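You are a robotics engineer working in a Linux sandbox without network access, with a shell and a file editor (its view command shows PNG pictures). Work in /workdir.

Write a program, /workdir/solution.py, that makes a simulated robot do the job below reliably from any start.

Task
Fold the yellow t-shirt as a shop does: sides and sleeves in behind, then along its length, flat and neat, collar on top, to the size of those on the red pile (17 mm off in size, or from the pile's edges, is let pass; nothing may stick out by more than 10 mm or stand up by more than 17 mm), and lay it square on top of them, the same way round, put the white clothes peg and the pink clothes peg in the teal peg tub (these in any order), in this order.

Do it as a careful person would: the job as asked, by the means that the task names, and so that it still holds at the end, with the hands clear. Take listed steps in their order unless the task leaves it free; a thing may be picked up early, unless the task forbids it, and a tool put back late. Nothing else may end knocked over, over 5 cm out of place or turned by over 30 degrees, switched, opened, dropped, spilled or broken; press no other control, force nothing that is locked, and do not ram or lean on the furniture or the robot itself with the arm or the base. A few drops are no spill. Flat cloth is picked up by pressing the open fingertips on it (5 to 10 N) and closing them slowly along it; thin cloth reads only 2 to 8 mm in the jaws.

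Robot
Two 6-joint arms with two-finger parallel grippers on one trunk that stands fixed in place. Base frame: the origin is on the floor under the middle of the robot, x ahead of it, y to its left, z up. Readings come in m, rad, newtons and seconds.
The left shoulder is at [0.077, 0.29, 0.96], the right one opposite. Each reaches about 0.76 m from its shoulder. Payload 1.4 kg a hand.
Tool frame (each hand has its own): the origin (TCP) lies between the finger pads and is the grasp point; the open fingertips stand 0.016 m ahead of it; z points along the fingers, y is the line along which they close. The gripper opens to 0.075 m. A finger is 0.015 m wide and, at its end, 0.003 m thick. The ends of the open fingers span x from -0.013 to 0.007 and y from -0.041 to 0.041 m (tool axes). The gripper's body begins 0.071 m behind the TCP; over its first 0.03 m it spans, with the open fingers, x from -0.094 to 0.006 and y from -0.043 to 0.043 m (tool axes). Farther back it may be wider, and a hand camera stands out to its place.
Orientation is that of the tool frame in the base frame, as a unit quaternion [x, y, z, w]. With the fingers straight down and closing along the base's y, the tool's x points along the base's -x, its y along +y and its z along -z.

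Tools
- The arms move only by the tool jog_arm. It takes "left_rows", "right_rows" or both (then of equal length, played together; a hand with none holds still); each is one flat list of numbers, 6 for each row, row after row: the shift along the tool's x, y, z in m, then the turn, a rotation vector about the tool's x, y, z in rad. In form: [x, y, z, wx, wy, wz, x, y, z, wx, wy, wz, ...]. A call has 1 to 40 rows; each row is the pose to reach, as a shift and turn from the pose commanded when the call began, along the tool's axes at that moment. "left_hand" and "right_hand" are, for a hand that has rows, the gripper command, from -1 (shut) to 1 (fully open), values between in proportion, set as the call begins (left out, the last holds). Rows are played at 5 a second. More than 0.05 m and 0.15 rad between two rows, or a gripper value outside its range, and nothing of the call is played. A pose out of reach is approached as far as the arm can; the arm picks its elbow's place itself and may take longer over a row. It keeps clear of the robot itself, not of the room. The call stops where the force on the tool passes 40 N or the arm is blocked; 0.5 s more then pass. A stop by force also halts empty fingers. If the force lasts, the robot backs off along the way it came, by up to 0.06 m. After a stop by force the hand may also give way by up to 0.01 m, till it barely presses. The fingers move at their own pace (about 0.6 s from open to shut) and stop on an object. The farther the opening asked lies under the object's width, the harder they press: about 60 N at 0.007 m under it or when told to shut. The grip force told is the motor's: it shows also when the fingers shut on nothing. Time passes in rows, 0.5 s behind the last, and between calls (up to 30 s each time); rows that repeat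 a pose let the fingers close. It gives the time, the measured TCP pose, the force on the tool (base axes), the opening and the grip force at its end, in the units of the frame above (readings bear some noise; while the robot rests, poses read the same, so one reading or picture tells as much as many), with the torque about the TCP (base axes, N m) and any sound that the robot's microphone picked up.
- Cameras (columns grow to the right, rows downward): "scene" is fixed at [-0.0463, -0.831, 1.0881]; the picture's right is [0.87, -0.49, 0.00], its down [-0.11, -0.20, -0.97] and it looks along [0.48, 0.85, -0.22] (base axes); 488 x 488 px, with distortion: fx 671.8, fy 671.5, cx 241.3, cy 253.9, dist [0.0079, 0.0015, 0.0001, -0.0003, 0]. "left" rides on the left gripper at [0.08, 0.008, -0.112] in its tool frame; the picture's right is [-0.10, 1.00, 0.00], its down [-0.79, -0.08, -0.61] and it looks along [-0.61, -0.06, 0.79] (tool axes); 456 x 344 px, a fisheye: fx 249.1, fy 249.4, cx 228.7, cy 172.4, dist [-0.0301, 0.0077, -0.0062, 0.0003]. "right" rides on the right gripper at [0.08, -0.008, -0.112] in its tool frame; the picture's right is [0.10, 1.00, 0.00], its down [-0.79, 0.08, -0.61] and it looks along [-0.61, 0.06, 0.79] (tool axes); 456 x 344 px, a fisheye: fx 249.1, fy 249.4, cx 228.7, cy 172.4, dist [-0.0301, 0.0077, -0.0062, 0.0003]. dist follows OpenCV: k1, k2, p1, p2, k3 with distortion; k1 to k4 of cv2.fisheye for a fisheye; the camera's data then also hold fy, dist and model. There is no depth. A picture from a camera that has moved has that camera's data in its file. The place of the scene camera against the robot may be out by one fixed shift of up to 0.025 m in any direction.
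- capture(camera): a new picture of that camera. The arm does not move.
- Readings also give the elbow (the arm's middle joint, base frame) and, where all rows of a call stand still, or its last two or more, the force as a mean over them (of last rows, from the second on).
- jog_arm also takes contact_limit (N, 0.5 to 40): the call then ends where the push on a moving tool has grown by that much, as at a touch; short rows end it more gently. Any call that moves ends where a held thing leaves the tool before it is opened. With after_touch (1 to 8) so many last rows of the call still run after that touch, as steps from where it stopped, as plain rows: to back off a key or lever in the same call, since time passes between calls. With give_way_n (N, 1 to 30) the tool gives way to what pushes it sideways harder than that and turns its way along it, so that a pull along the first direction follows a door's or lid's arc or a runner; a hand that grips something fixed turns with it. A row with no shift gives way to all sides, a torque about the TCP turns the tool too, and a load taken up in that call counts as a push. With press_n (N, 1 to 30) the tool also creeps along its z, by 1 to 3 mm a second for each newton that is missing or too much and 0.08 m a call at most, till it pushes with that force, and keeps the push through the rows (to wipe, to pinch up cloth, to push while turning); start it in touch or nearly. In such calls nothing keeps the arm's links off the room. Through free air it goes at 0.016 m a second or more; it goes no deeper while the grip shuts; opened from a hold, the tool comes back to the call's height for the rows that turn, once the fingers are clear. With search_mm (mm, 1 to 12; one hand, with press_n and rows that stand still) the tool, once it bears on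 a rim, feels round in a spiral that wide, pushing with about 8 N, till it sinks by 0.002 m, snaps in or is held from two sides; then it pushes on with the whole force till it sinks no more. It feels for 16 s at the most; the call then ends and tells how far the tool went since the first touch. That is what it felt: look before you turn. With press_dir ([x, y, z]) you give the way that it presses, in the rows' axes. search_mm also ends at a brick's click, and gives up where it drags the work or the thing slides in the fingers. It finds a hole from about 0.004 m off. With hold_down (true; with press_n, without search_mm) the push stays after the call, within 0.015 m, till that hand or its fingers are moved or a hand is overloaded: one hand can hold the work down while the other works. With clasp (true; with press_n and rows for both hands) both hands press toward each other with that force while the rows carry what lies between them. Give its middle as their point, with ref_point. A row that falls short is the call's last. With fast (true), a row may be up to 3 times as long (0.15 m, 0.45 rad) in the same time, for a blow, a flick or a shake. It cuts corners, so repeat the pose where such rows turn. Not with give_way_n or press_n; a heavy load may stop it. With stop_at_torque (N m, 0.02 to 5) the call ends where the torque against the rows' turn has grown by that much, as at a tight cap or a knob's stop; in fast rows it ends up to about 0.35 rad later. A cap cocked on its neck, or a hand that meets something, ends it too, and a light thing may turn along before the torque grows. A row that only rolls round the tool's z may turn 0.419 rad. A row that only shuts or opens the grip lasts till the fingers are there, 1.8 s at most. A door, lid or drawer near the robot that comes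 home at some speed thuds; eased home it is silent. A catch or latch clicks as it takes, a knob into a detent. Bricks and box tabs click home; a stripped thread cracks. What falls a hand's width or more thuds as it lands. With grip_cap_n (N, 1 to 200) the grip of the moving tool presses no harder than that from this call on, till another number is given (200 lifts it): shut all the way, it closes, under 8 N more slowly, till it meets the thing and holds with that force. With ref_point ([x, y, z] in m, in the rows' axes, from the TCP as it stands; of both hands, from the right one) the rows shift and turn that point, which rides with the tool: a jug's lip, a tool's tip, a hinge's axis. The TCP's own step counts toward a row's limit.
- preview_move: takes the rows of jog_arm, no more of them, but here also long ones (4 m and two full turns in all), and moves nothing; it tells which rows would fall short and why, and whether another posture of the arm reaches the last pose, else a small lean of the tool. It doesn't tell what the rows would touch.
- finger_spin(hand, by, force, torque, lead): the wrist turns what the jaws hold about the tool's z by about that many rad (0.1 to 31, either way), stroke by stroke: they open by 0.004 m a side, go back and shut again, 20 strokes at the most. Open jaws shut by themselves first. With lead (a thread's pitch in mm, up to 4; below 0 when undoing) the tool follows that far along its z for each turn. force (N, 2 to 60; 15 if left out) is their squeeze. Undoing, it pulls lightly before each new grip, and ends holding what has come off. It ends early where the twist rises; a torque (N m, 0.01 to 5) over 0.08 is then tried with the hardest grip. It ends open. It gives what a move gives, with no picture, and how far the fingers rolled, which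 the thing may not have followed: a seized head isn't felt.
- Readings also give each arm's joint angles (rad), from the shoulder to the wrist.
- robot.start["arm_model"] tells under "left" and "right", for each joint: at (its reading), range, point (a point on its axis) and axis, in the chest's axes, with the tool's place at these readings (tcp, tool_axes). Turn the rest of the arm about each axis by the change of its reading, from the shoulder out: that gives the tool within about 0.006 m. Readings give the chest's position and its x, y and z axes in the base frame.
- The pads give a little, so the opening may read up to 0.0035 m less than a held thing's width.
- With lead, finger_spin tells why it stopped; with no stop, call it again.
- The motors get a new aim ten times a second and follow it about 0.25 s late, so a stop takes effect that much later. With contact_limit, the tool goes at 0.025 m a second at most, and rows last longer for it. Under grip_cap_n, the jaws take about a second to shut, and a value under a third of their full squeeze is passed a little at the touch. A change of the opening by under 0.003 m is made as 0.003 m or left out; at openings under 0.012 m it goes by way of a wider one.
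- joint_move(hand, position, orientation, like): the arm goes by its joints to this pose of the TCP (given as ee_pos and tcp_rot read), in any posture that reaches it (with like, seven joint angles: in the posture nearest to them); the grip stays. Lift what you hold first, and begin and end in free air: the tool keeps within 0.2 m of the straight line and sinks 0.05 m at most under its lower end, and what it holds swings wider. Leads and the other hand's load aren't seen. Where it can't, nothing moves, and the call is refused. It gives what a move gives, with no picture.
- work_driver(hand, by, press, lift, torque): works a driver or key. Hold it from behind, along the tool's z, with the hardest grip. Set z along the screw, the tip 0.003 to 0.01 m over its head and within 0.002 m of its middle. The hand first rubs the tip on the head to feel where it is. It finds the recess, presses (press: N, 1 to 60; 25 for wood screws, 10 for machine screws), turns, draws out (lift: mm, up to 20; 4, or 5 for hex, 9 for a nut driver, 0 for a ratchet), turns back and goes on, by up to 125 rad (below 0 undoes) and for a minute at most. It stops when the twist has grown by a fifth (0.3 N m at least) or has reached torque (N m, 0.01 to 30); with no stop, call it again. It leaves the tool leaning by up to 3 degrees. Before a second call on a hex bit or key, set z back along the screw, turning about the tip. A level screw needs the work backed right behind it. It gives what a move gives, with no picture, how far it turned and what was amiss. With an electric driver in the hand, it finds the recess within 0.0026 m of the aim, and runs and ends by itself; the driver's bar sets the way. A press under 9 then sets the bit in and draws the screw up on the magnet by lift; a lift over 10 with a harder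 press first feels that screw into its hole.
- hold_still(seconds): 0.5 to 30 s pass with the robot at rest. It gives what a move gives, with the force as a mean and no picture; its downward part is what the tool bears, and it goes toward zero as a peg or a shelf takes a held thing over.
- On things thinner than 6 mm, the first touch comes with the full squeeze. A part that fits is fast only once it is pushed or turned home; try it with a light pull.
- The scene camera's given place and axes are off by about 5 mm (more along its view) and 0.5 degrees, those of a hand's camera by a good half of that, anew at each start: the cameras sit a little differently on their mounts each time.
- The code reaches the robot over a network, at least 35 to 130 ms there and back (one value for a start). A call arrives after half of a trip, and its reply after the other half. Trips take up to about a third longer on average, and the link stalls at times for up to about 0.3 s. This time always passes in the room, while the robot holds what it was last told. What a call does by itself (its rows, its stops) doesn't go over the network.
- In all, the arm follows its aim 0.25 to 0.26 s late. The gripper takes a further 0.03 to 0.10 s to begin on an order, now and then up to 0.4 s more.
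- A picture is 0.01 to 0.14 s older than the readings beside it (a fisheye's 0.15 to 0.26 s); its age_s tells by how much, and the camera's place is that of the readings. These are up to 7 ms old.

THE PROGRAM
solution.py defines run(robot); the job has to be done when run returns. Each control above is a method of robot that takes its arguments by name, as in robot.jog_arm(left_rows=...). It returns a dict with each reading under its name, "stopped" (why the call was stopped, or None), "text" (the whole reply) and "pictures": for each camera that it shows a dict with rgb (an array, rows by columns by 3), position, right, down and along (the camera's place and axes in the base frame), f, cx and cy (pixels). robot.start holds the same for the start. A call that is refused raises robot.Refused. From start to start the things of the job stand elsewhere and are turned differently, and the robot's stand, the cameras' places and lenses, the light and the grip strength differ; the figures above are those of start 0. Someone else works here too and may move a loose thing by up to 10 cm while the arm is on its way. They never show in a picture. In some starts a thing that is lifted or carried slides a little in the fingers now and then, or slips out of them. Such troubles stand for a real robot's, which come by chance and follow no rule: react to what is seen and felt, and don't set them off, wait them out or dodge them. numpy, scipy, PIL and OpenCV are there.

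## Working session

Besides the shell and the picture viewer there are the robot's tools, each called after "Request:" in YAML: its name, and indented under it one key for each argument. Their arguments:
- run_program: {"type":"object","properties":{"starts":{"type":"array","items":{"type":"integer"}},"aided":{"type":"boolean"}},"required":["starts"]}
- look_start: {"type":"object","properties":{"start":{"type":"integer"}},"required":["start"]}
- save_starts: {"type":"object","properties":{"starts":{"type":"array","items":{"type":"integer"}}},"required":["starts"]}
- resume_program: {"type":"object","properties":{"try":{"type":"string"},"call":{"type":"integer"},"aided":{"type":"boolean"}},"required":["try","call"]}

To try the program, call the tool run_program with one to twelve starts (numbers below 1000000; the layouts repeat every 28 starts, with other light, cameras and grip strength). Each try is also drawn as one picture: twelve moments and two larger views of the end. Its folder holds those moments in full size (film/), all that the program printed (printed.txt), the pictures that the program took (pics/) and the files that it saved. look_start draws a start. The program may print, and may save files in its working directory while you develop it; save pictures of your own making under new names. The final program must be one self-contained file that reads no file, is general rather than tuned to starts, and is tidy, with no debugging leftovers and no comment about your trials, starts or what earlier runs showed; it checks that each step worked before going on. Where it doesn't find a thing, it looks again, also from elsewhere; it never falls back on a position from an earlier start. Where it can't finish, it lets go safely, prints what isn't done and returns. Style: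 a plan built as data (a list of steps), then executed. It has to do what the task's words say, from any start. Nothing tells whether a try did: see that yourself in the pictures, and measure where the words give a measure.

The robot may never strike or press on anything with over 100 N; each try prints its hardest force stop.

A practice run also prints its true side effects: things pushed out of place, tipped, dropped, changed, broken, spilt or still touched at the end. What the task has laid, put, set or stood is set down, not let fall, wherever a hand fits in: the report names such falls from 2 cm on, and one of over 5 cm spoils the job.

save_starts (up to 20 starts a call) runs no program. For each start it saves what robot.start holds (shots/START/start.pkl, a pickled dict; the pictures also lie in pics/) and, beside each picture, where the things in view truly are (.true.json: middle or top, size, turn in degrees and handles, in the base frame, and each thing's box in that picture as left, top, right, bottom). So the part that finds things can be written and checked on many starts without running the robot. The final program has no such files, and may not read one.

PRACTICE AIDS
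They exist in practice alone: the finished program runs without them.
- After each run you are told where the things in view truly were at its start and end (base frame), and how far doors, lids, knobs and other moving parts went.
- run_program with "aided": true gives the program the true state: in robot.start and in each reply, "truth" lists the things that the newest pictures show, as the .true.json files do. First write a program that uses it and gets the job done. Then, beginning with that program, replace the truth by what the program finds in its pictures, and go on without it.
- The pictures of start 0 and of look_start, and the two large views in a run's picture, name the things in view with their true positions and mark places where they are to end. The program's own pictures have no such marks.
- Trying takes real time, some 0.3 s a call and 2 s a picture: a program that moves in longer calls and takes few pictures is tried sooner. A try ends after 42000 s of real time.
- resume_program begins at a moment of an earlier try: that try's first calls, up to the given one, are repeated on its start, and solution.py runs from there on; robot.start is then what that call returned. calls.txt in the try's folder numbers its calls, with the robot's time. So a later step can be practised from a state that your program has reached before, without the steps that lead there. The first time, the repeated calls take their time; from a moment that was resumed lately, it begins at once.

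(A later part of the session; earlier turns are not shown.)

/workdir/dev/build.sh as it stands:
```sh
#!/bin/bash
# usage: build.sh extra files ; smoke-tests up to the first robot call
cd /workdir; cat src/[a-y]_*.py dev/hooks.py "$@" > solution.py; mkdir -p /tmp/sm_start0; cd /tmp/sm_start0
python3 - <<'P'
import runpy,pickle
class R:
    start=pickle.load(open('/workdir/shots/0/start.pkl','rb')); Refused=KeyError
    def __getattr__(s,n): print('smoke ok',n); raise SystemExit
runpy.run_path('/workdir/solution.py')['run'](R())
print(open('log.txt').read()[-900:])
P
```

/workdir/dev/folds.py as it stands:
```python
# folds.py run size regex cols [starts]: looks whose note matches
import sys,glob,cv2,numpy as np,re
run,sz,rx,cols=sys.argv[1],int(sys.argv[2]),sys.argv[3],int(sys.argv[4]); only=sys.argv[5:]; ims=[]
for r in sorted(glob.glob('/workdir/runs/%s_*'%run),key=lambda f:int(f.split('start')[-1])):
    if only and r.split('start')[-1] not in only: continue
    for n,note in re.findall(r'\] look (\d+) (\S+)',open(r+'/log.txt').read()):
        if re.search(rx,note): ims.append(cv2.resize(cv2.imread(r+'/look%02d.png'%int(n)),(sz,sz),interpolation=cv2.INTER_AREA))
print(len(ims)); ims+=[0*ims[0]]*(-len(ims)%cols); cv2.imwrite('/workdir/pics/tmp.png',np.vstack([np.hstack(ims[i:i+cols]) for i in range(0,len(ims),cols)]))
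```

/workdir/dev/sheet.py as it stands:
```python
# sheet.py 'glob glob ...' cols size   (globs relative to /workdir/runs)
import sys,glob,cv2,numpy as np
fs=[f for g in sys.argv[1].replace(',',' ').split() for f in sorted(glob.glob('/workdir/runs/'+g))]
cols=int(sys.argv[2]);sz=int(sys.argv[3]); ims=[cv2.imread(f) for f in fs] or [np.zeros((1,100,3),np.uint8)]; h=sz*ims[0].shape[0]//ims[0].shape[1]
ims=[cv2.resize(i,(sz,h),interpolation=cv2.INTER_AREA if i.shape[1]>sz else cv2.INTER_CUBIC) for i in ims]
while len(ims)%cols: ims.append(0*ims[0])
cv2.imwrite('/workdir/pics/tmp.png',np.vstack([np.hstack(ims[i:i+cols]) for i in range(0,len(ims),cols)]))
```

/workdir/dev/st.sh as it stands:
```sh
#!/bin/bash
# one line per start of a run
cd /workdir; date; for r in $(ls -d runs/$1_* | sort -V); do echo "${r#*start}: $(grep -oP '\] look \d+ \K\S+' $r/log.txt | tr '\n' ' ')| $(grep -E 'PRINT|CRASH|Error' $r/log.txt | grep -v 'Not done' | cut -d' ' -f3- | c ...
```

```bash
cd /workdir; cat dev/rows.py dev/spyshirt.py dev/b.sh dev/v.sh; ls dev
```

```text
# rows.py run size [first last] [starts..]: one row of looks per start
import sys,glob,cv2,numpy as np,re
run,sz=sys.argv[1],int(sys.argv[2]); a,b=(int(x) for x in (sys.argv[3:5] or (0,99))); only=sys.argv[5:]
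R=sorted(glob.glob('/workdir/runs/%s_*'%run),key=lambda f:int(f.split('start')[-1])); rows=[]
for r in R:
    if only and r.split('start')[-1] not in only: continue
    rows.append([cv2.resize(cv2.imread(f),(sz,sz),interpolation=cv2.INTER_AREA) for f in sorted(glob.glob(r+'/look*.png'))[a:b]])
rows=[r for r in rows if r]; n=max(map(len,rows)); cv2.imwrite('/workdir/pics/tmp.png',np.vstack([np.hstack(r+[0*r[0]]*(n-len(r))) for r in rows]))
STORE = []; WALL = 3300; LAST = [None]
def keys(sc):
    T = SPY.truth
    if 'yellow t-shirt' not in T: return None
    if 'folded red t-shirt' not in T: return None
    if 'shift' not in vars(SPY):
        SPY.turn = np.mean([a.error[0] for a in sc.rig.arms]); SPY.shift = sc.pile.origin - rot_z(SPY.turn)[:2, :2] @ np.array(T['folded red t-shirt']['centre'][:2])
    t = T['yellow t-shirt']; return np.array(t['own_corners'] + [t['neck'], t['centre']]) @ rot_z(SPY.turn).T + np.r_[SPY.shift, -TABLE]
_tv = top_view
def top_view(views, grid, height):
    r = _tv(views, grid, height); top_view.last = (views, grid, height, r[0]); return r
NOTE = ['']
def _look(eyes, sight, *a):
    if LAST[0] is top_view.last[0][0].rgb: return
    LAST[0] = top_view.last[0][0].rgb
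    if time.time() - SPY.t0 > WALL and NOTE[0] in ('end', 'ends', 'middle'): raise KeyboardInterrupt
    views, g, h, img = top_view.last; K = keys(eyes.scene); img = img.copy(); o = sight.outline
    STORE.append(dict(views=pack(views), K=K, c=o.centre, h=h, note=NOTE[0], truth=dict(SPY.truth))); pickle.dump(STORE, open('looks.pkl', 'wb')); n = len(STORE)
    text = '%d/%d %s' % (START, n, NOTE[0])
    if K is not None:
        for i, k in enumerate(K[:5]):
            u = tuple(g.pixels(k).astype(int)); cv2.circle(img, u, 2, (255, 0, 0), -1); cv2.putText(img, 'hHsSn'[i], u, 0, .6, (255, 0, 0), 1)
        text += ' h%.0f' % (1000 * (SPY.truth['yellow t-shirt']['top_z'] - TABLE))
    mid = g.pixels((o.points.min(0) + o.points.max(0)) / 2); half = 190 if np.ptp(o.points, axis=0).max() > .33 else 120
    img = cv2.resize(cv2.getRectSubPix(img.clip(0, 255).astype(np.uint8), (2 * half, 2 * half), tuple(mid.tolist())), (380, 380), interpolation=cv2.INTER_CUBIC)
    cv2.putText(img, text, (5, 20), 0, .7, (255, 255, 255), 2); save('look%02d' % n, img); L('look', n, NOTE[0], round(o.area, 3), o.centre, text.split()[-1])
    if NOTE[0] in ('its_length', 'the_pile'):
        for cam in ('scene',): save('side%02d' % n, np.array(SPY.capture(camera=cam)['pictures'][cam]['rgb']))
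        y, r = (SPY.truth.get(t) for t in ('yellow t-shirt', 'folded red t-shirt'))
        if y and r:
            f = Frame(r['centre'][:2], np.radians(r['yaw'])); f = Frame(f.origin, eyes.scene.pile.turn + wrap(f.turn - eyes.scene.pile.turn, np.pi))
            L('  truth', (f.local(np.array(y['corners'] + [y['neck'], y['centre']])[:, :2]) * 1000).round().astype(int).tolist())
watch(Eyes, 'look', _look)
watch(Sight, 'pose', lambda s, f: L('  pose', f.origin, round(f.turn % 6.283, 2), 'up' * bool(s.face_up(f)), [round(s.shows(p, f), 2).item() for p in (COLLAR, FLANKS[1], FLANKS[-1], BODY)]))
_moves = Spreader.moves
def _m(s, *a):
    for m in _moves(s, *a): NOTE[0] = m[0]; L(' try', m[0], *[g.place for g in m[1].values()]); yield m
Spreader.moves = _m
watch(Lay, 'ways', lambda s, r, g, f, *a: L('  lay', f.origin, round(float(f.turn), 2)))
watch(Strip, '__init__', lambda s, r, *a: L('  strip', (s.sides.T * 1000).round().astype(int).tolist(), s.length, 'collar', s.collar, 'hem', s.farthest(-1, -1), 'tip', s.farthest(-1, .1), s.frame.origin, s.frame.turn))
watch(Packet, '__init__', lambda s, r, *a: L('  packet', s.size, s.frame.origin, s.frame.turn))
def MM(v): return (np.array(v) * 1000).round().astype(int).tolist()
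_check = Stacker.check
def check(s, p):
    P = s.scene.pile; rim = P.local(p.rim); L('  RESULT', MM(p.size), MM(P.local(p.frame.origin)), round(wrap(p.frame.turn - P.turn), 3), 'over r,c,l,f', MM(np.r_[rim.max(0), -rim.min(0)] - np.tile(FOLDED / 2, 2))); return _check(s, p)
Stacker.check = check
watch(Stacker, 'watch', lambda s, f, a, *o: L('  seen', MM(s.scene.pile.local(f.origin)), round(wrap(f.turn - s.scene.pile.turn), 3), 'hold', MM(f.local(a.aimed_pose()[0][:2])), 'hand', MM(s.scene.pile.local(a.aimed_pose()[0][:2])), round(wrap(angle_of(a.pose()[1][:, 2]) - s.scene.pile.turn - ALONG), 3)))
def _haul(h, r, short=0.):
    P = h.scene.pile; L('  haul', h.arm.side[0], round(h.entry - ALONG, 2), 'cost %.1f' % h.cost, 'from', MM(P.local(h.places[0])), round(wrap(h.turns[0] - P.turn), 2), 'tw', (h.pointings - h.turns - h.entry)[[0, 12]].round(2), 'expect', MM(P.local(h.expected.origin)), round(wrap(h.expected.turn - P.turn), 3), 'end', MM(P.local(h.places[-1])), round(wrap(h.turns[-1] - P.turn), 3))
    w = r[h.arm]; STORE[-1]['haul'] = dict(places=P.local(w.places[:, :2]), point=w.closing - P.turn, turn=h.turns[0] - P.turn, entry=h.entry, pile=(P.origin, P.turn))
watch(Haul, 'ways', _haul)
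_run, _plan = run, make_plan
def print(*a): L('PRINT', *a)
def make_plan(rig):
    plan = _plan(rig)
    for st in plan:
        def act(*a, st=st, f=st.action):
            L('STEP', st.name); NOTE[0] = '_'.join(st.name.split()[-2:]); f(*a)
            if f.__name__ in ('explore', 'clear_away'): keep_scene(getattr(f.__self__, 'scene', f.__self__))
        st.action = act
    return plan
def run(robot):
    global SPY
    SPY = Spy(robot)
    try: _run(SPY)
    except KeyboardInterrupt: L('PRINT wall')
    except Exception: L('CRASH', traceback.format_exc()[-900:]); builtins.print('CRASH')
cd /workdir; bash dev/build.sh dev/spyon.py dev/spyshirt.py dev/res.py "$@"
# v.sh 'globs within last run' cols size [log lines]
cd /workdir; R=$(ls runs | sort -V | tail -n1); grep -v '!!' runs/$R/log.txt | tail -n ${4:-8} | cut -c1-400; grep '!!' runs/$R/log.txt | head -n1 | cut -c1-230; set -f; G=""; for g in $1; do G="$G $R/$g"; done; python3 dev/sheet.py "$G" $2 $3
at.sh
b.sh
ba.py
ba2.py
build.sh
cal
cal0.pkl
cal13.pkl
cal7.pkl
cal9.pkl
cam.py
dry.py
ds.py
e1.py
e2.py
e3.py
e4.py
e5.py
e6.py
e7.py
ed.py
feat.py
fitclimb.py
folds.py
hooks.py
kin.py
lay.py
lays.py
mock.py
mock2.py
off.py
oldhands.py
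policy.py
raw.py
res.py
rows.py
scene
sheet.py
show.sh
spyon.py
spyshirt.py
st.sh
stiff.py
summ.py
sv
v.sh
why.py
x1.py
x10.py
x11.py
x12.py
x13.py
x14.py
x15.py
x16.py
x17.py
x18.py
x2.py
x3.py
x4.py
x5.py
x6.py
x7.py
x8.py
x9.py
xlib.py
```

```bash
cd /workdir; python3 dev/rows.py 046 200 0 10 112 114 119 131 136 123 128 113; bash dev/st.sh 046 | cut -c1-220
```

```text
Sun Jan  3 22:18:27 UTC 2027
112: the_shirt end ends hem side side first_side second_sleeve second_sleeve its_length the_pile the_pile the_pile the_pile the_pile middle end ends end ends side side side side | lay it on the pile: the folded shirt doe
113: the_shirt end ends hem end ends end ends end ends end ends end ends end ends end ends end ends end | wall; stops 0 [3408|804|c458]
114: the_shirt end ends hem side side first_side second_sleeve second_sleeve its_length the_pile the_pile the_pile the_pile the_pile middle end end end ends side side side first_side second_sleeve second_sleeve its_lengt
117: the_shirt end ends hem side side side side end ends side end ends end ends end ends end ends end | wall; stops 0 [3361|776|c468]
118: the_shirt end ends side first_side second_sleeve second_sleeve its_length end end ends hem side side side end ends hem side end ends end | fold it along its length: the folded shirt is not of the pile's size;wall; s
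119: the_shirt end ends hem side side side side first_side side side side end ends side side side side end ends side first_side | fold in the first side: the first side is not folded neatly;fold in the first side: the sh
123: the_shirt end end end end ends side end ends side side first_side second_sleeve second_sleeve its_length its_length the_pile the_pile the_pile the_pile the_pile end end end end end | fold it along its length: the fi
127: the_shirt end ends hem side side first_side side side end ends end end ends end ends end ends side side side side | fold in the first side: the shirt does not lie flat and face down;wall; stops 0 [3463|770|c469]
128: the_shirt end ends hem side side side first_side second_sleeve second_sleeve its_length the_pile the_pile the_pile the_pile the_pile end end ends end ends side side side side | lay it on the pile: the folded shirt i
130: the_shirt end end end ends side end ends side end ends end ends end ends end ends side end | wall; stops 0 [3337|738|c436]
131: the_shirt end ends hem side hem side side side side end ends end ends end ends end ends end ends end | wall; stops 0 [3348|859|c497]
136: the_shirt end ends side side side side end ends end ends end ends end ends end ends end end end ends end | wall; stops 0 [3415|901|c504]
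```

View /workdir/pics/tmp.png

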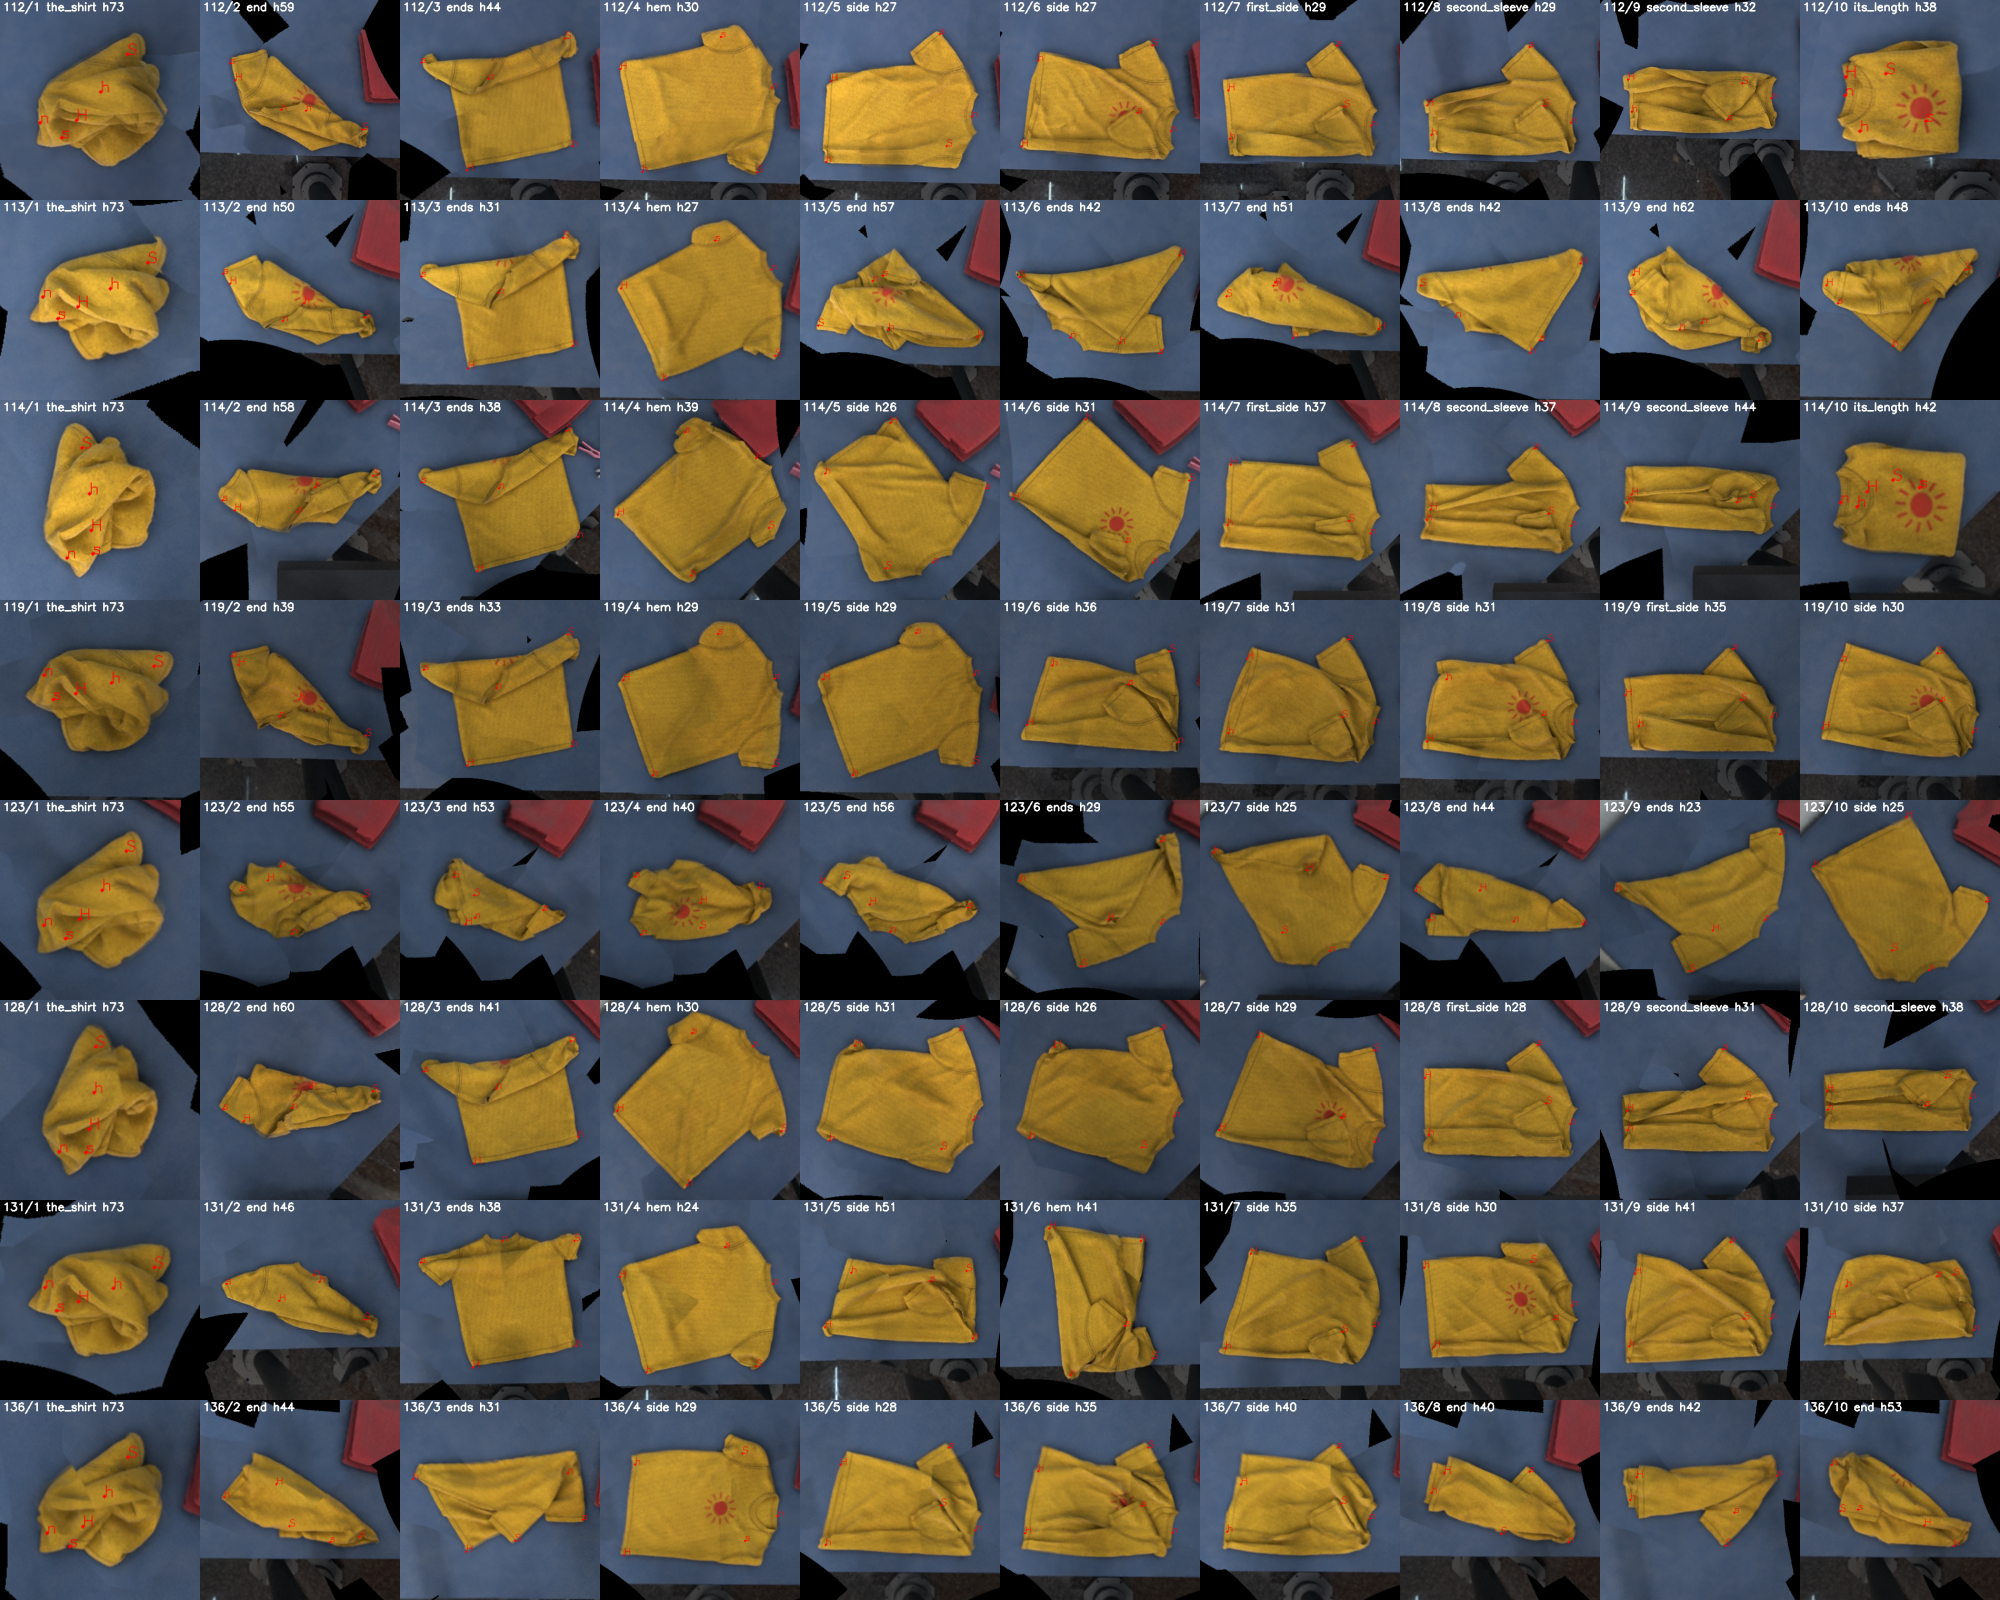

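```bash
cd /workdir; python3 dev/folds.py 045 165 ' side ' 12; grep -n "def side_move" -A6 old/src045/j_spread.py | cut -c1-200; grep -n "def side_lay" -A4 old/src045/j_spread.py; grep -E "try side|lay|pinch|look" runs/046_start131/log.txt | sed -n 8,40p | cut -c1-200
```

```text
0
116:    def side_move(self, sight, shoulder, hem, span):
117-        grips = {self.rig.right: sight.grip_near(shoulder, 0.4), self.rig.left: sight.grip_near(hem, 0.8)}
118-        span = max(span, norm(grips[self.rig.right].place - grips[self.rig.left].place)) + 0.01
119-        return "side", grips, side_lay((0.125, span + 0.005), (0.149, 0.005), 0.15, BEFORE_FOLDING)
120-
121-    def moves(self, sight, frame):
122-        """What could be done after the last lay, the most promising first: its name, the grips and the lay."""
81:def side_lay(shoulder, hem, edge, *needs):
82-    cloth = [(edge, 0.4), (0.05, 0.437), (-0.125, 0.437), (-0.24, 0.311), (-0.159, 0.0), (edge, 0.0)]
83-    return Lay({"right": shoulder, "left": hem}, cloth, 0.012, *needs)
84-
85-
[410|210|c158]   pinch True [3.0, 2.2] [[0.0, -4.0, 4.0], [2.0, 5.0, -1.0]]
[514|235|c172] look 3 ends 0.115 [0.565, 0.163] h38
[517|235|c172]   lay [0.488, 0.425] 1.84
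[548|245|c178]   pinch True [2.2, 3.0] [[-2.0, -6.0, 0.0], [-8.0, 3.0, 0.0]]
[652|266|c188] look 4 hem 0.137 [0.552, 0.19] h24
[652|266|c188]  try side [0.709, 0.073] [0.629, 0.399]
[652|266|c188]  try side [0.679, 0.048] [0.629, 0.399]
[652|266|c188]  try side [0.648, 0.024] [0.629, 0.399]
[654|266|c188]   lay [0.525, 0.375] 3.04
[698|278|c194]   pinch True [2.2, 2.6] [[3.0, -9.0, -2.0], [-0.0, 7.0, 1.0]]
[789|296|c204] look 5 side 0.088 [0.48, 0.149] h51
[791|296|c204]   lay [0.488, 0.462] 1.76
[834|307|c210]   pinch True [3.3, 1.9] [[-3.0, -3.0, 3.0], [-8.0, 4.0, 2.0]]
[947|327|c220] look 6 hem 0.098 [0.5, 0.304] h41
[947|327|c220]  try side [0.322, 0.264] [0.657, 0.196]
[949|327|c220]   lay [0.488, 0.363] 3.12
[952|331|c221]   lay [0.525, 0.363] 3.04
[953|331|c221]   lay [0.55, 0.388] 2.96
[1006|340|c226]   pinch True [1.9, 3.0] [[-12.0, 1.0, 6.0], [4.0, -2.0, 2.0]]
[1120|360|c238] look 7 side 0.12 [0.545, 0.172] h35
[1121|360|c238]  try side [0.658, 0.011] [0.685, 0.313]
[1122|360|c238]   lay [0.488, 0.363] 3.12
[1162|372|c244]   pinch True [4.4, 2.6] [[1.0, -6.0, -1.0], [5.0, 0.0, 3.0]]
[1259|391|c254] look 8 side 0.116 [0.496, 0.16] h30
[1259|391|c254]  try side [0.622, 0.027] [0.6, 0.354]
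[1261|391|c254]   lay [0.488, 0.363] 3.12
[1311|403|c260]   pinch True [2.2, 1.9] [[5.0, -7.0, -0.0], [3.0, 3.0, 0.0]]
[1405|421|c270] look 9 side 0.115 [0.495, 0.148] h41
[1405|421|c270]  try side [0.512, -0.038] [0.628, 0.302]
[1406|421|c270]   lay [0.488, 0.363] 3.12
[1440|432|c276]   pinch True [2.2, 2.2] [[3.0, -7.0, 0.0], [6.0, 1.0, 1.0]]
[1528|450|c286] look 10 side 0.091 [0.479, 0.164] h37
[1531|450|c286]   lay [0.388, -0.113] 4.32Traceback (most recent call last):
  File "/workdir/dev/folds.py", line 8, in <module>
    print(len(ims)); ims+=[0*ims[0]]*(-len(ims)%cols); cv2.imwrite('/workdir/pics/tmp.png',np.vstack([np.hstack(ims[i:i+cols]) for i in range(0,len(ims),cols)]))
                             ~~~^^^
IndexError: list index out of range
```

View /workdir/pics/tmp.png

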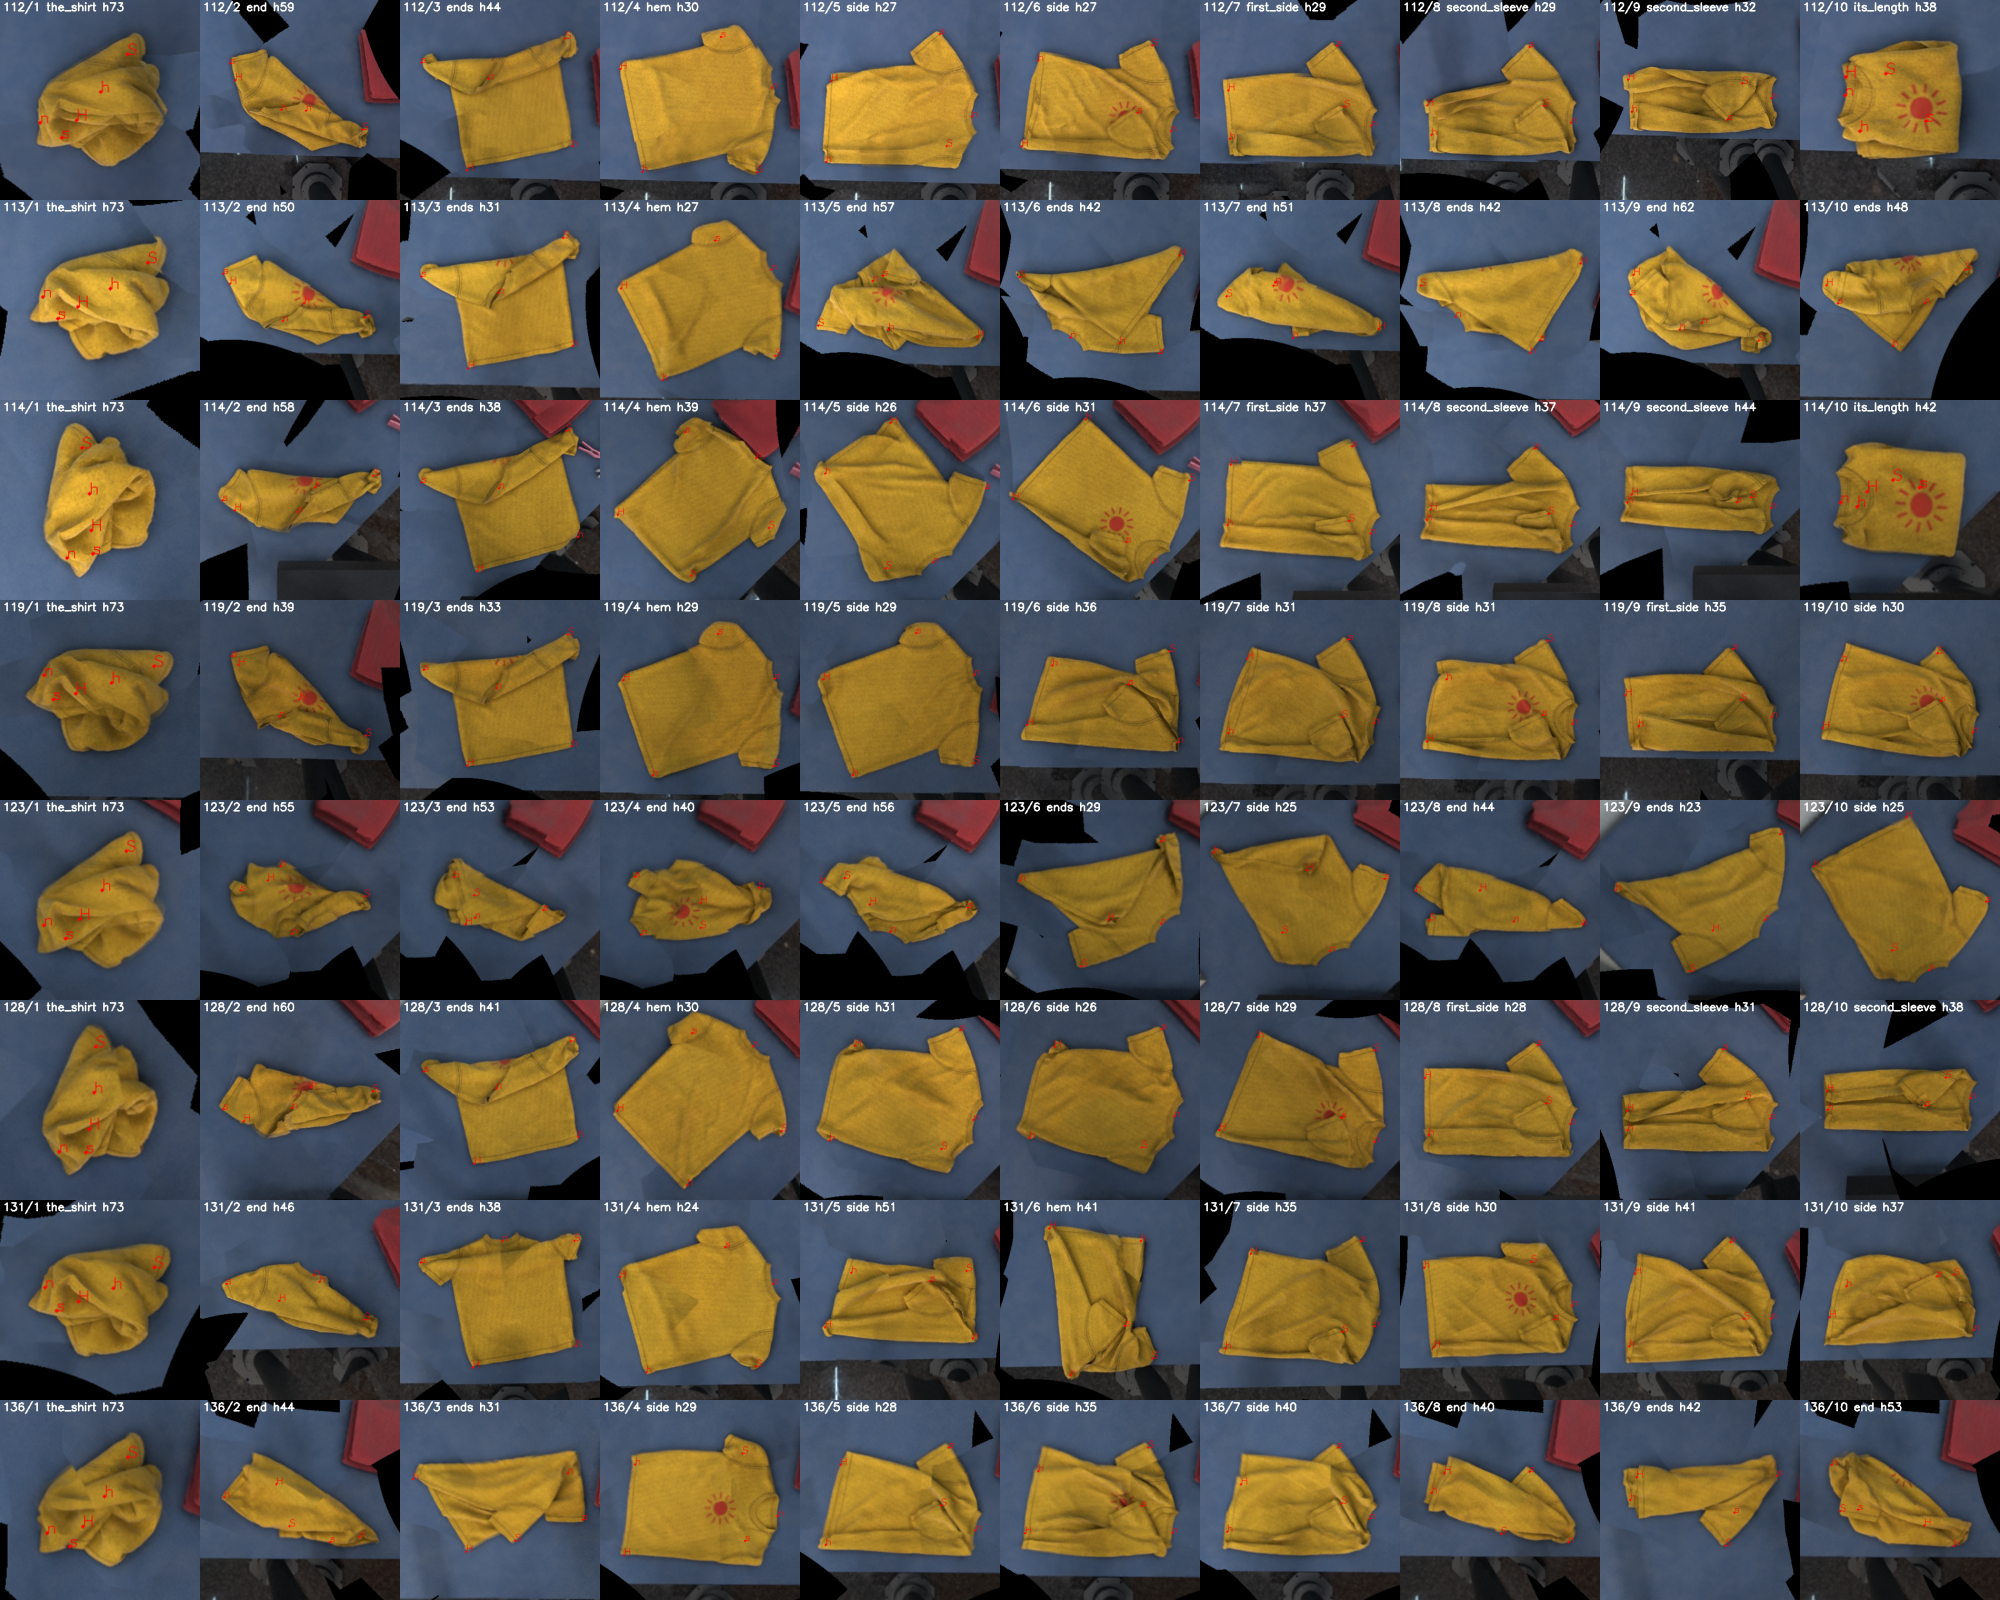

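```bash
cd /workdir; python3 dev/sheet.py '046_start112/look1[0-5].png 046_start114/look1[0-5].png 046_start128/look1[1-6].png' 6 300
```

```text
(no output)
```

View /workdir/pics/tmp.png

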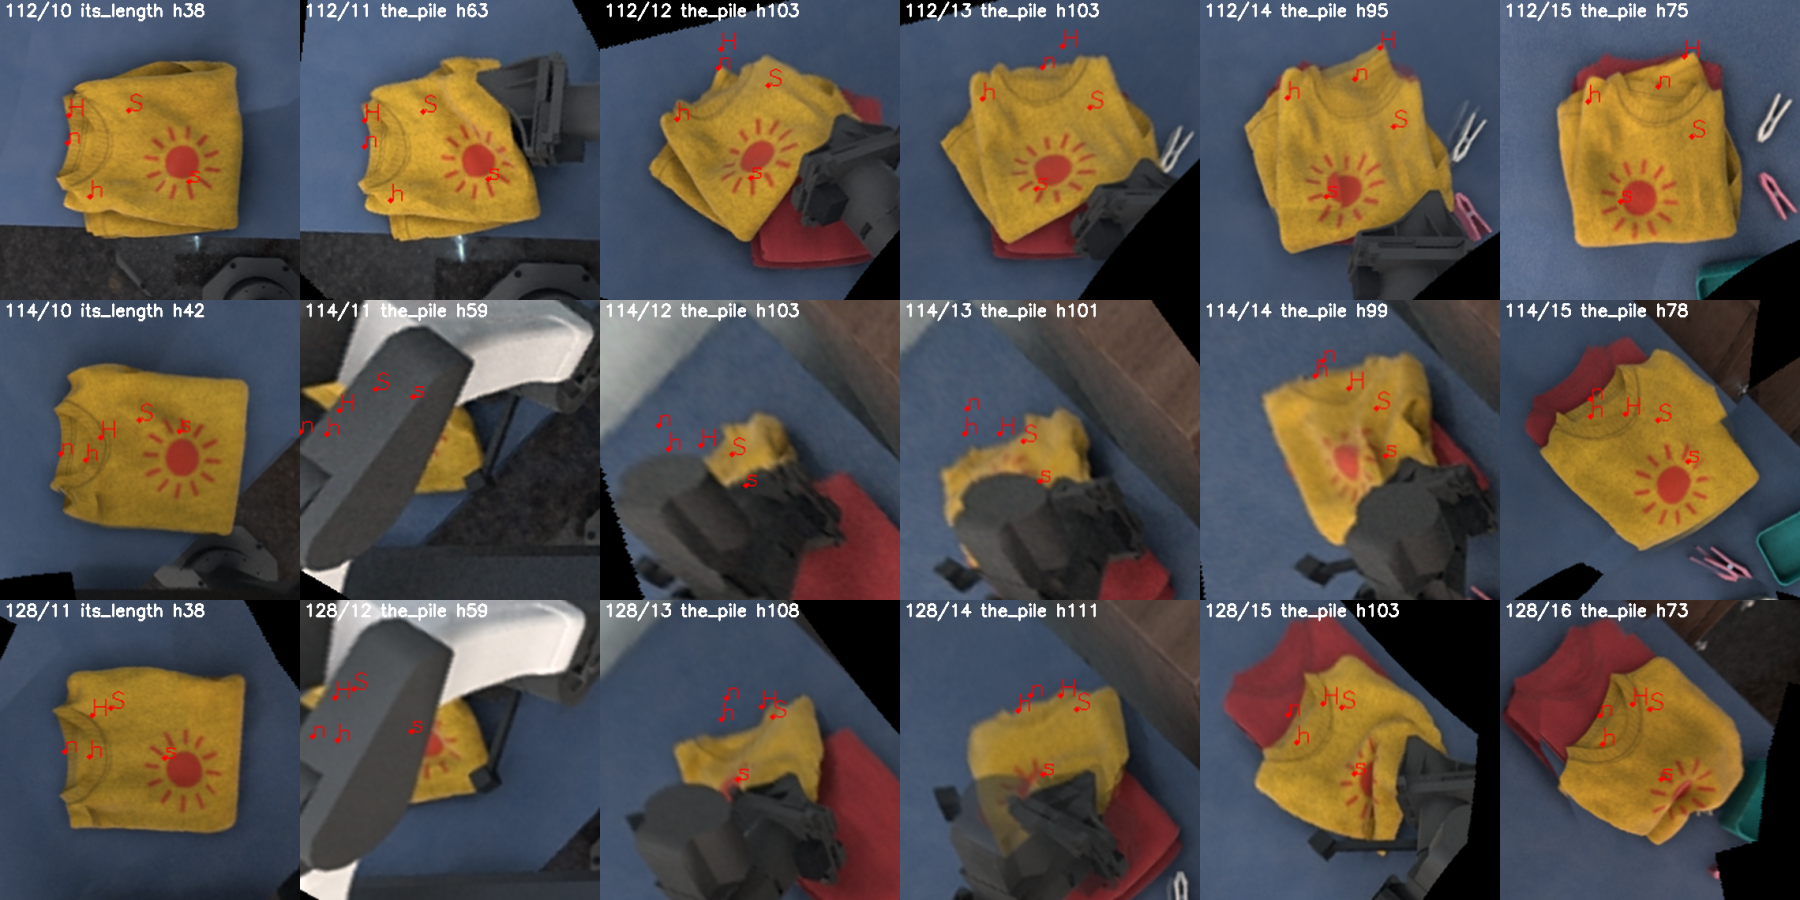

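```bash
cd /workdir; cat dev/folds.py | head -8; python3 dev/folds.py 045 300 'its_length|the_pile' 6 94 95 100 111; cat dev/fitclimb.py | head -50
```

```text
# folds.py run size regex cols [starts]: looks whose note matches
import sys,glob,cv2,numpy as np,re
run,sz,rx,cols=sys.argv[1],int(sys.argv[2]),sys.argv[3],int(sys.argv[4]); only=sys.argv[5:]; ims=[]
for r in sorted(glob.glob('/workdir/runs/%s_*'%run),key=lambda f:int(f.split('start')[-1])):
    if only and r.split('start')[-1] not in only: continue
    for n,note in re.findall(r'\] look (\d+) (\S+)',open(r+'/log.txt').read()):
        if re.search(rx,note): ims.append(cv2.resize(cv2.imread(r+'/look%02d.png'%int(n)),(sz,sz),interpolation=cv2.INTER_AREA))
print(len(ims)); ims+=[0*ims[0]]*(-len(ims)%cols); cv2.imwrite('/workdir/pics/tmp.png',np.vstack([np.hstack(ims[i:i+cols]) for i in range(0,len(ims),cols)]))
8
exec(open('/workdir/dev/off.py').read())
from scipy.optimize import least_squares
D={84:([0.184,0.212],[0.424,0.26],6.2675,[0.594,-0.122],5.0273),92:([0.197,0.222],[0.419,0.259],6.2932,[0.57,-0.138],4.9906),94:([0.2,0.229],[0.39,0.286],6.2327,[0.533,-0.216],5.1895),
95:([0.198,0.224],[0.331,0.315],6.4876,[0.654,0.074],5.9867),100:([0.203,0.223],[0.335,0.316],6.2425,[0.733,0.06],5.7124),111:([0.196,0.234],[0.418,0.257],6.3782,[0.557,-0.291],5.5774)}
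class O: pass
P={}
for n,(size,c,t,c2,t2) in D.items():
    sc=scene_of(n); f=O(); f.packet=O(); f.packet.size=np.array(size); f.packet.frame=Frame(c,t)
    w=Stacker(sc.rig,sc,None,None,f).climb(sc.rig.right)[sc.rig.right]
    P[n]=(w.places[:,:2],w.closing-WEDGE_TURN,t,t2,sc.pile)
    print(n,'pile',sc.pile.origin.round(2),round(sc.pile.turn,2),'turn',round(wrap(sc.pile.turn-t),2),'hold0',Frame(c,t).local(w.places[0,:2]).round(3),'hold1',Frame(c2,t2).local(w.places[-1,:2]).round(3),(sc.pile.local(w.places[::-5,:2][::-1])*100).round().astype(int).tolist())
def sim(p,path,yaw,t):
    for a,b,y in zip(path[:-1],path[1:],yaw[1:]):
        v=b-a; t+=left_of(heading(t+p[0]))@v/p[1]+p[2]*(y-t)*norm(v)
    return t
res=lambda p:np.array([wrap(sim(p,*v[:3])-v[3]) for v in P.values()])
for g in (0,1,2,4,8):
  for Ls in (.12,.16,.22):
    r=least_squares(lambda p:res([p[0],Ls,g]),[-.5]); print(g,Ls,r.x.round(2),r.fun.round(3))
```

View /workdir/pics/tmp.png

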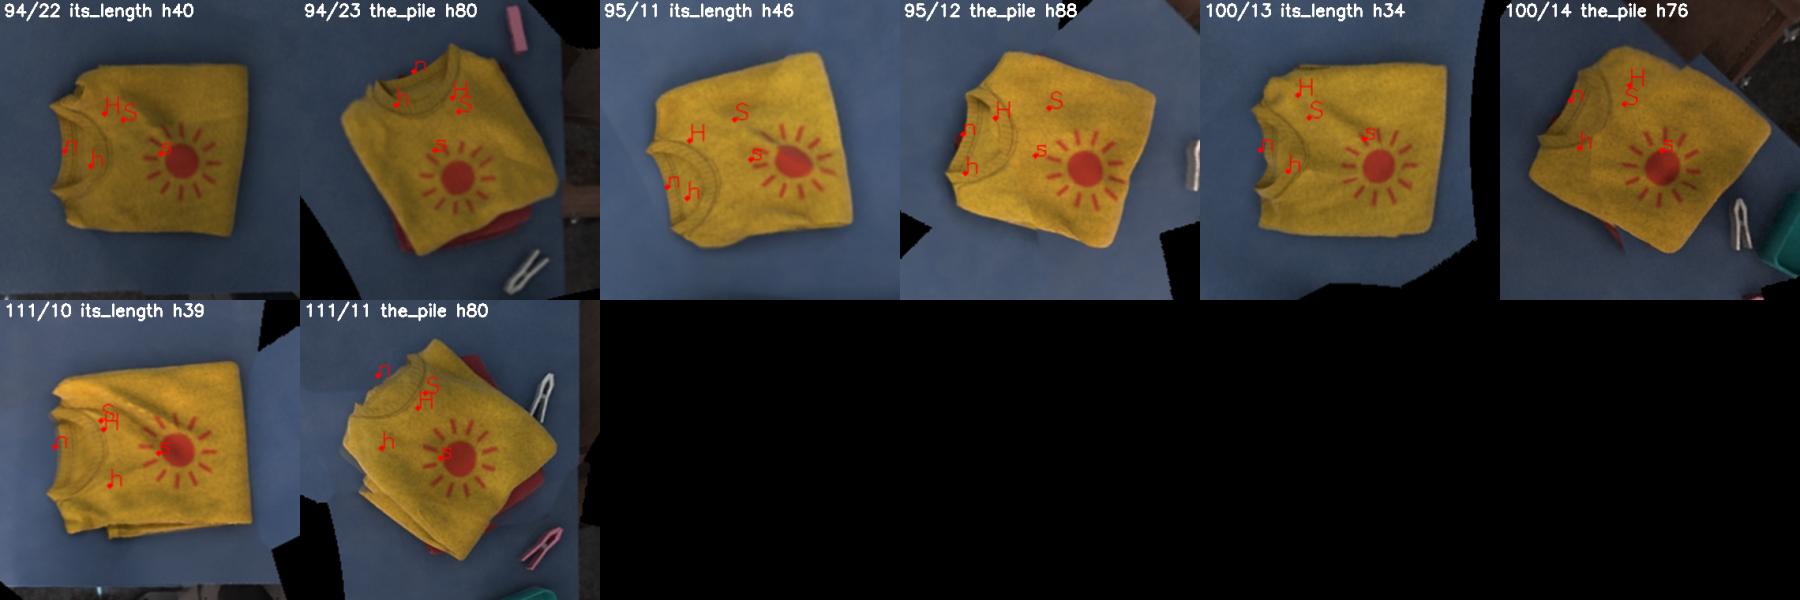

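```bash
cd /workdir; cat dev/lays.py | cut -c1-260; sed -n '/^class Arm/,$p' src/a_geometry.py; ls dev/scene | tr '\n' ' '; grep -E "try|  lay|look" runs/046_start113/log.txt | sed -n 7,16p | cut -c1-150
```

```text
# draws the best frames of each lay
exec(open('/workdir/dev/off.py').read())
ims=[]
for n in map(int,sys.argv[1:]):
    sc=scene_of(n); arms={a.side:a for a in sc.rig.arms}
    for p in PEGS: sc.things.pop(p,None)
    for name,lay in (('ends',diagonal_lay(.47)),('hem',hem_lay(.29)),('side',side_lay((.125,.388),(.149,.01),.15,BEFORE_FOLDING)),('fold',FOLDING_LAY)):
        G=Grid((.45,.35),.48,.003); im=draw_scene(sc,G); f=next(lay.frames(sc,arms))
        cv2.polylines(im,[G.pixels(f(lay.rim.points)).astype(np.int32)],True,(255,255,0))
        for s,e in lay.hands.items(): cv2.arrowedLine(im,tuple(G.pixels(f(e-lay.travel)).astype(int)),tuple(G.pixels(f(e)).astype(int)),(255,255,255))
        t=[]
        for s,p,c,tw in lay.pinches: cv2.circle(im,tuple(G.pixels(f(p)).astype(int)),3,(0,255,255),-1); t.append('%s%.0f'%(s[0],1000*arms[s].spare_pinch(f(p),f.turn+c,tw)))
        cv2.putText(im,'%d %s '%(n,name)+' '.join(t),(2,14),0,.45,(255,255,255),1); ims.append(im)
save('tmp',tile(ims,4))
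class Arm:
    """One arm: its calibration, and where it has been told to go."""

    # joint offsets, camera shift, camera turn, sag, backlash, base shift
    ERROR_SPREAD = np.r_[[0.02] * 3, [0.05] * 3, [0.004] * 3, [0.006] * 3, [0.002] * 4, [0.002] * 6, [0.004] * 3]

    def __init__(self, side, start):
        self.side = side
        self.sign = 1 if side == "left" else -1
        self.base = BASES[side]
        self.error = np.zeros(len(self.ERROR_SPREAD))
        self.way = np.zeros(6)
        self.jaw = JAW_OPEN
        self.in_step = self.holding = False
        self.partner = None
        self.update(start)
        self.aim = self.read.copy()
        self.command = self.read.copy()
        picture = start["pictures"][side]
        p, tool = forward(self.base, self.read)
        self.lens = Lens(picture)
        self.mount = tool.T @ (np.array(picture["position"]) - p), tool.T @ camera_axes(picture)

    def update(self, reply):
        j = reply[self.side + "_joint angles"]
        s = -self.sign
        self.read = np.array([s * j[0], j[1], j[3], j[4], s * (j[5] - np.pi / 2), s * j[6]])
        self.width = reply[self.side + "_grip_width"]

    def joint_error(self, q):
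        sag = np.r_[0, self.error[12:16], 0]
        return self.error[:6] + sag * gravity_load(*skeleton(self.base, q))

    def pose_at(self, q, way=0.0):
        """The true pose that goes with the readings q."""
        return forward(self.base + self.error[22:25], q + self.joint_error(q) + self.error[16:22] * way)

    def pose(self):
        return self.pose_at(self.read, self.way)

    def aimed_pose(self):
        return self.pose_at(self.aim)

    def joints_for(self, p, tool):
        q = inverse(self.base + self.error[22:25], p, tool)
        return q - self.joint_error(q)

    def camera_at(self, q, way=0.0):
        p, tool = self.pose_at(q, way)
        return p + tool @ (self.mount[0] + self.error[6:9]), tool @ rot_of(self.error[9:12]) @ self.mount[1]

    def bearing(self, p):
        return angle_of((np.asarray(p)[..., :2] - self.base[:2]).T)

    def distance(self, p):
        return norm(np.asarray(p)[..., :2] - self.base[:2])

    def spare_reach(self, places, height):
        """Roughly how much farther the fingertips could go."""
        return 0.77 - np.hypot(self.distance(places) - SHOULDER, (TABLE + height - self.base[2]) * 1.1)

    def spare_pinch(self, places, closing, twist):
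        """The same with both fingertips on the table, closing within `twist` of a direction."""
        askew = abs(wrap(closing - self.bearing(places) - np.pi / 2, np.pi))
        return 0.52 + 0.13 * np.cos(np.maximum(askew - twist, 0)) - self.distance(places)

    def within_reach(self, place, height):
        return place + unit(self.base[:2] - place) * max(0.015 - self.spare_reach(place, height), 0)

    def rest_joints(self):
        return np.array([0.65 * self.sign, -0.3, 1.5, 1.4, 0.0, 0.0])


0.pkl 1.pkl 100.pkl 104.pkl 11.pkl 111.pkl 112.pkl 113.pkl 114.pkl 117.pkl 118.pkl 119.pkl 12.pkl 123.pkl 127.pkl 128.pkl 13.pkl 130.pkl 131.pkl 136.pkl 14.pkl 15.pkl 16.pkl 17.pkl 18.pkl 19.pkl 2.pkl 20.pkl 21.pkl 22.pkl 24.pkl 25.pkl 26.pkl 29.pkl 3.pkl 31.pkl 32.pkl 35.pkl 37.pkl 38.pkl 39.pkl 4.pkl 40.pkl 42.pkl 47.pkl 48.pkl 49.pkl 5.pkl 50.pkl 51.pkl 52.pkl 53.pkl 54.pkl 55.pkl 56.pkl 57.pkl 59.pkl 6.pkl 60.pkl 62.pkl 64.pkl 66.pkl 67.pkl 68.pkl 69.pkl 72.pkl 76.pkl 8.pkl 84.pkl 85.pkl 87.pkl 88.pkl 90.pkl 92.pkl 94.pkl 95.pkl 97.pkl p0.pk p1.pk p100.pk p11.pk p111.pk p12.pk p13.pk p14.pk p15.pk p16.pk p17.pk p18.pk p2.pk p20.pk p29.pk p3.pk p31.pk p35.pk p37.pk p38.pk p39.pk p4.pk p42.pk p47.pk p49.pk p5.pk p50.pk p51.pk p53.pk p55.pk p56.pk p57.pk p59.pk p6.pk p60.pk p62.pk p64.pk p66.pk p67.pk p68.pk p69.pk p72.pk p76.pk p8.pk p84.pk p85.pk p90.pk p94.pk p95.pk [533|233|c168] look 3 ends 0.099 [0.514, 0.251] h31
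[533|233|c168]  try hem [0.409, 0.097] [0.357, 0.357]
[535|233|c168]   lay [0.45, 0.462] 2.0
[703|265|c184] look 4 hem 0.136 [0.554, 0.237] h27
[704|265|c184]  try side [0.728, 0.15] [0.588, 0.463]
[704|265|c184]  try side [0.698, 0.118] [0.588, 0.463]
[704|265|c184]  try side [0.679, 0.092] [0.588, 0.463]
[704|265|c184]  try side [0.516, 0.05] [0.36, 0.359]
[704|265|c184]  try side [0.558, 0.05] [0.36, 0.359]
[704|265|c184]  try side [0.596, 0.05] [0.36, 0.359]
```

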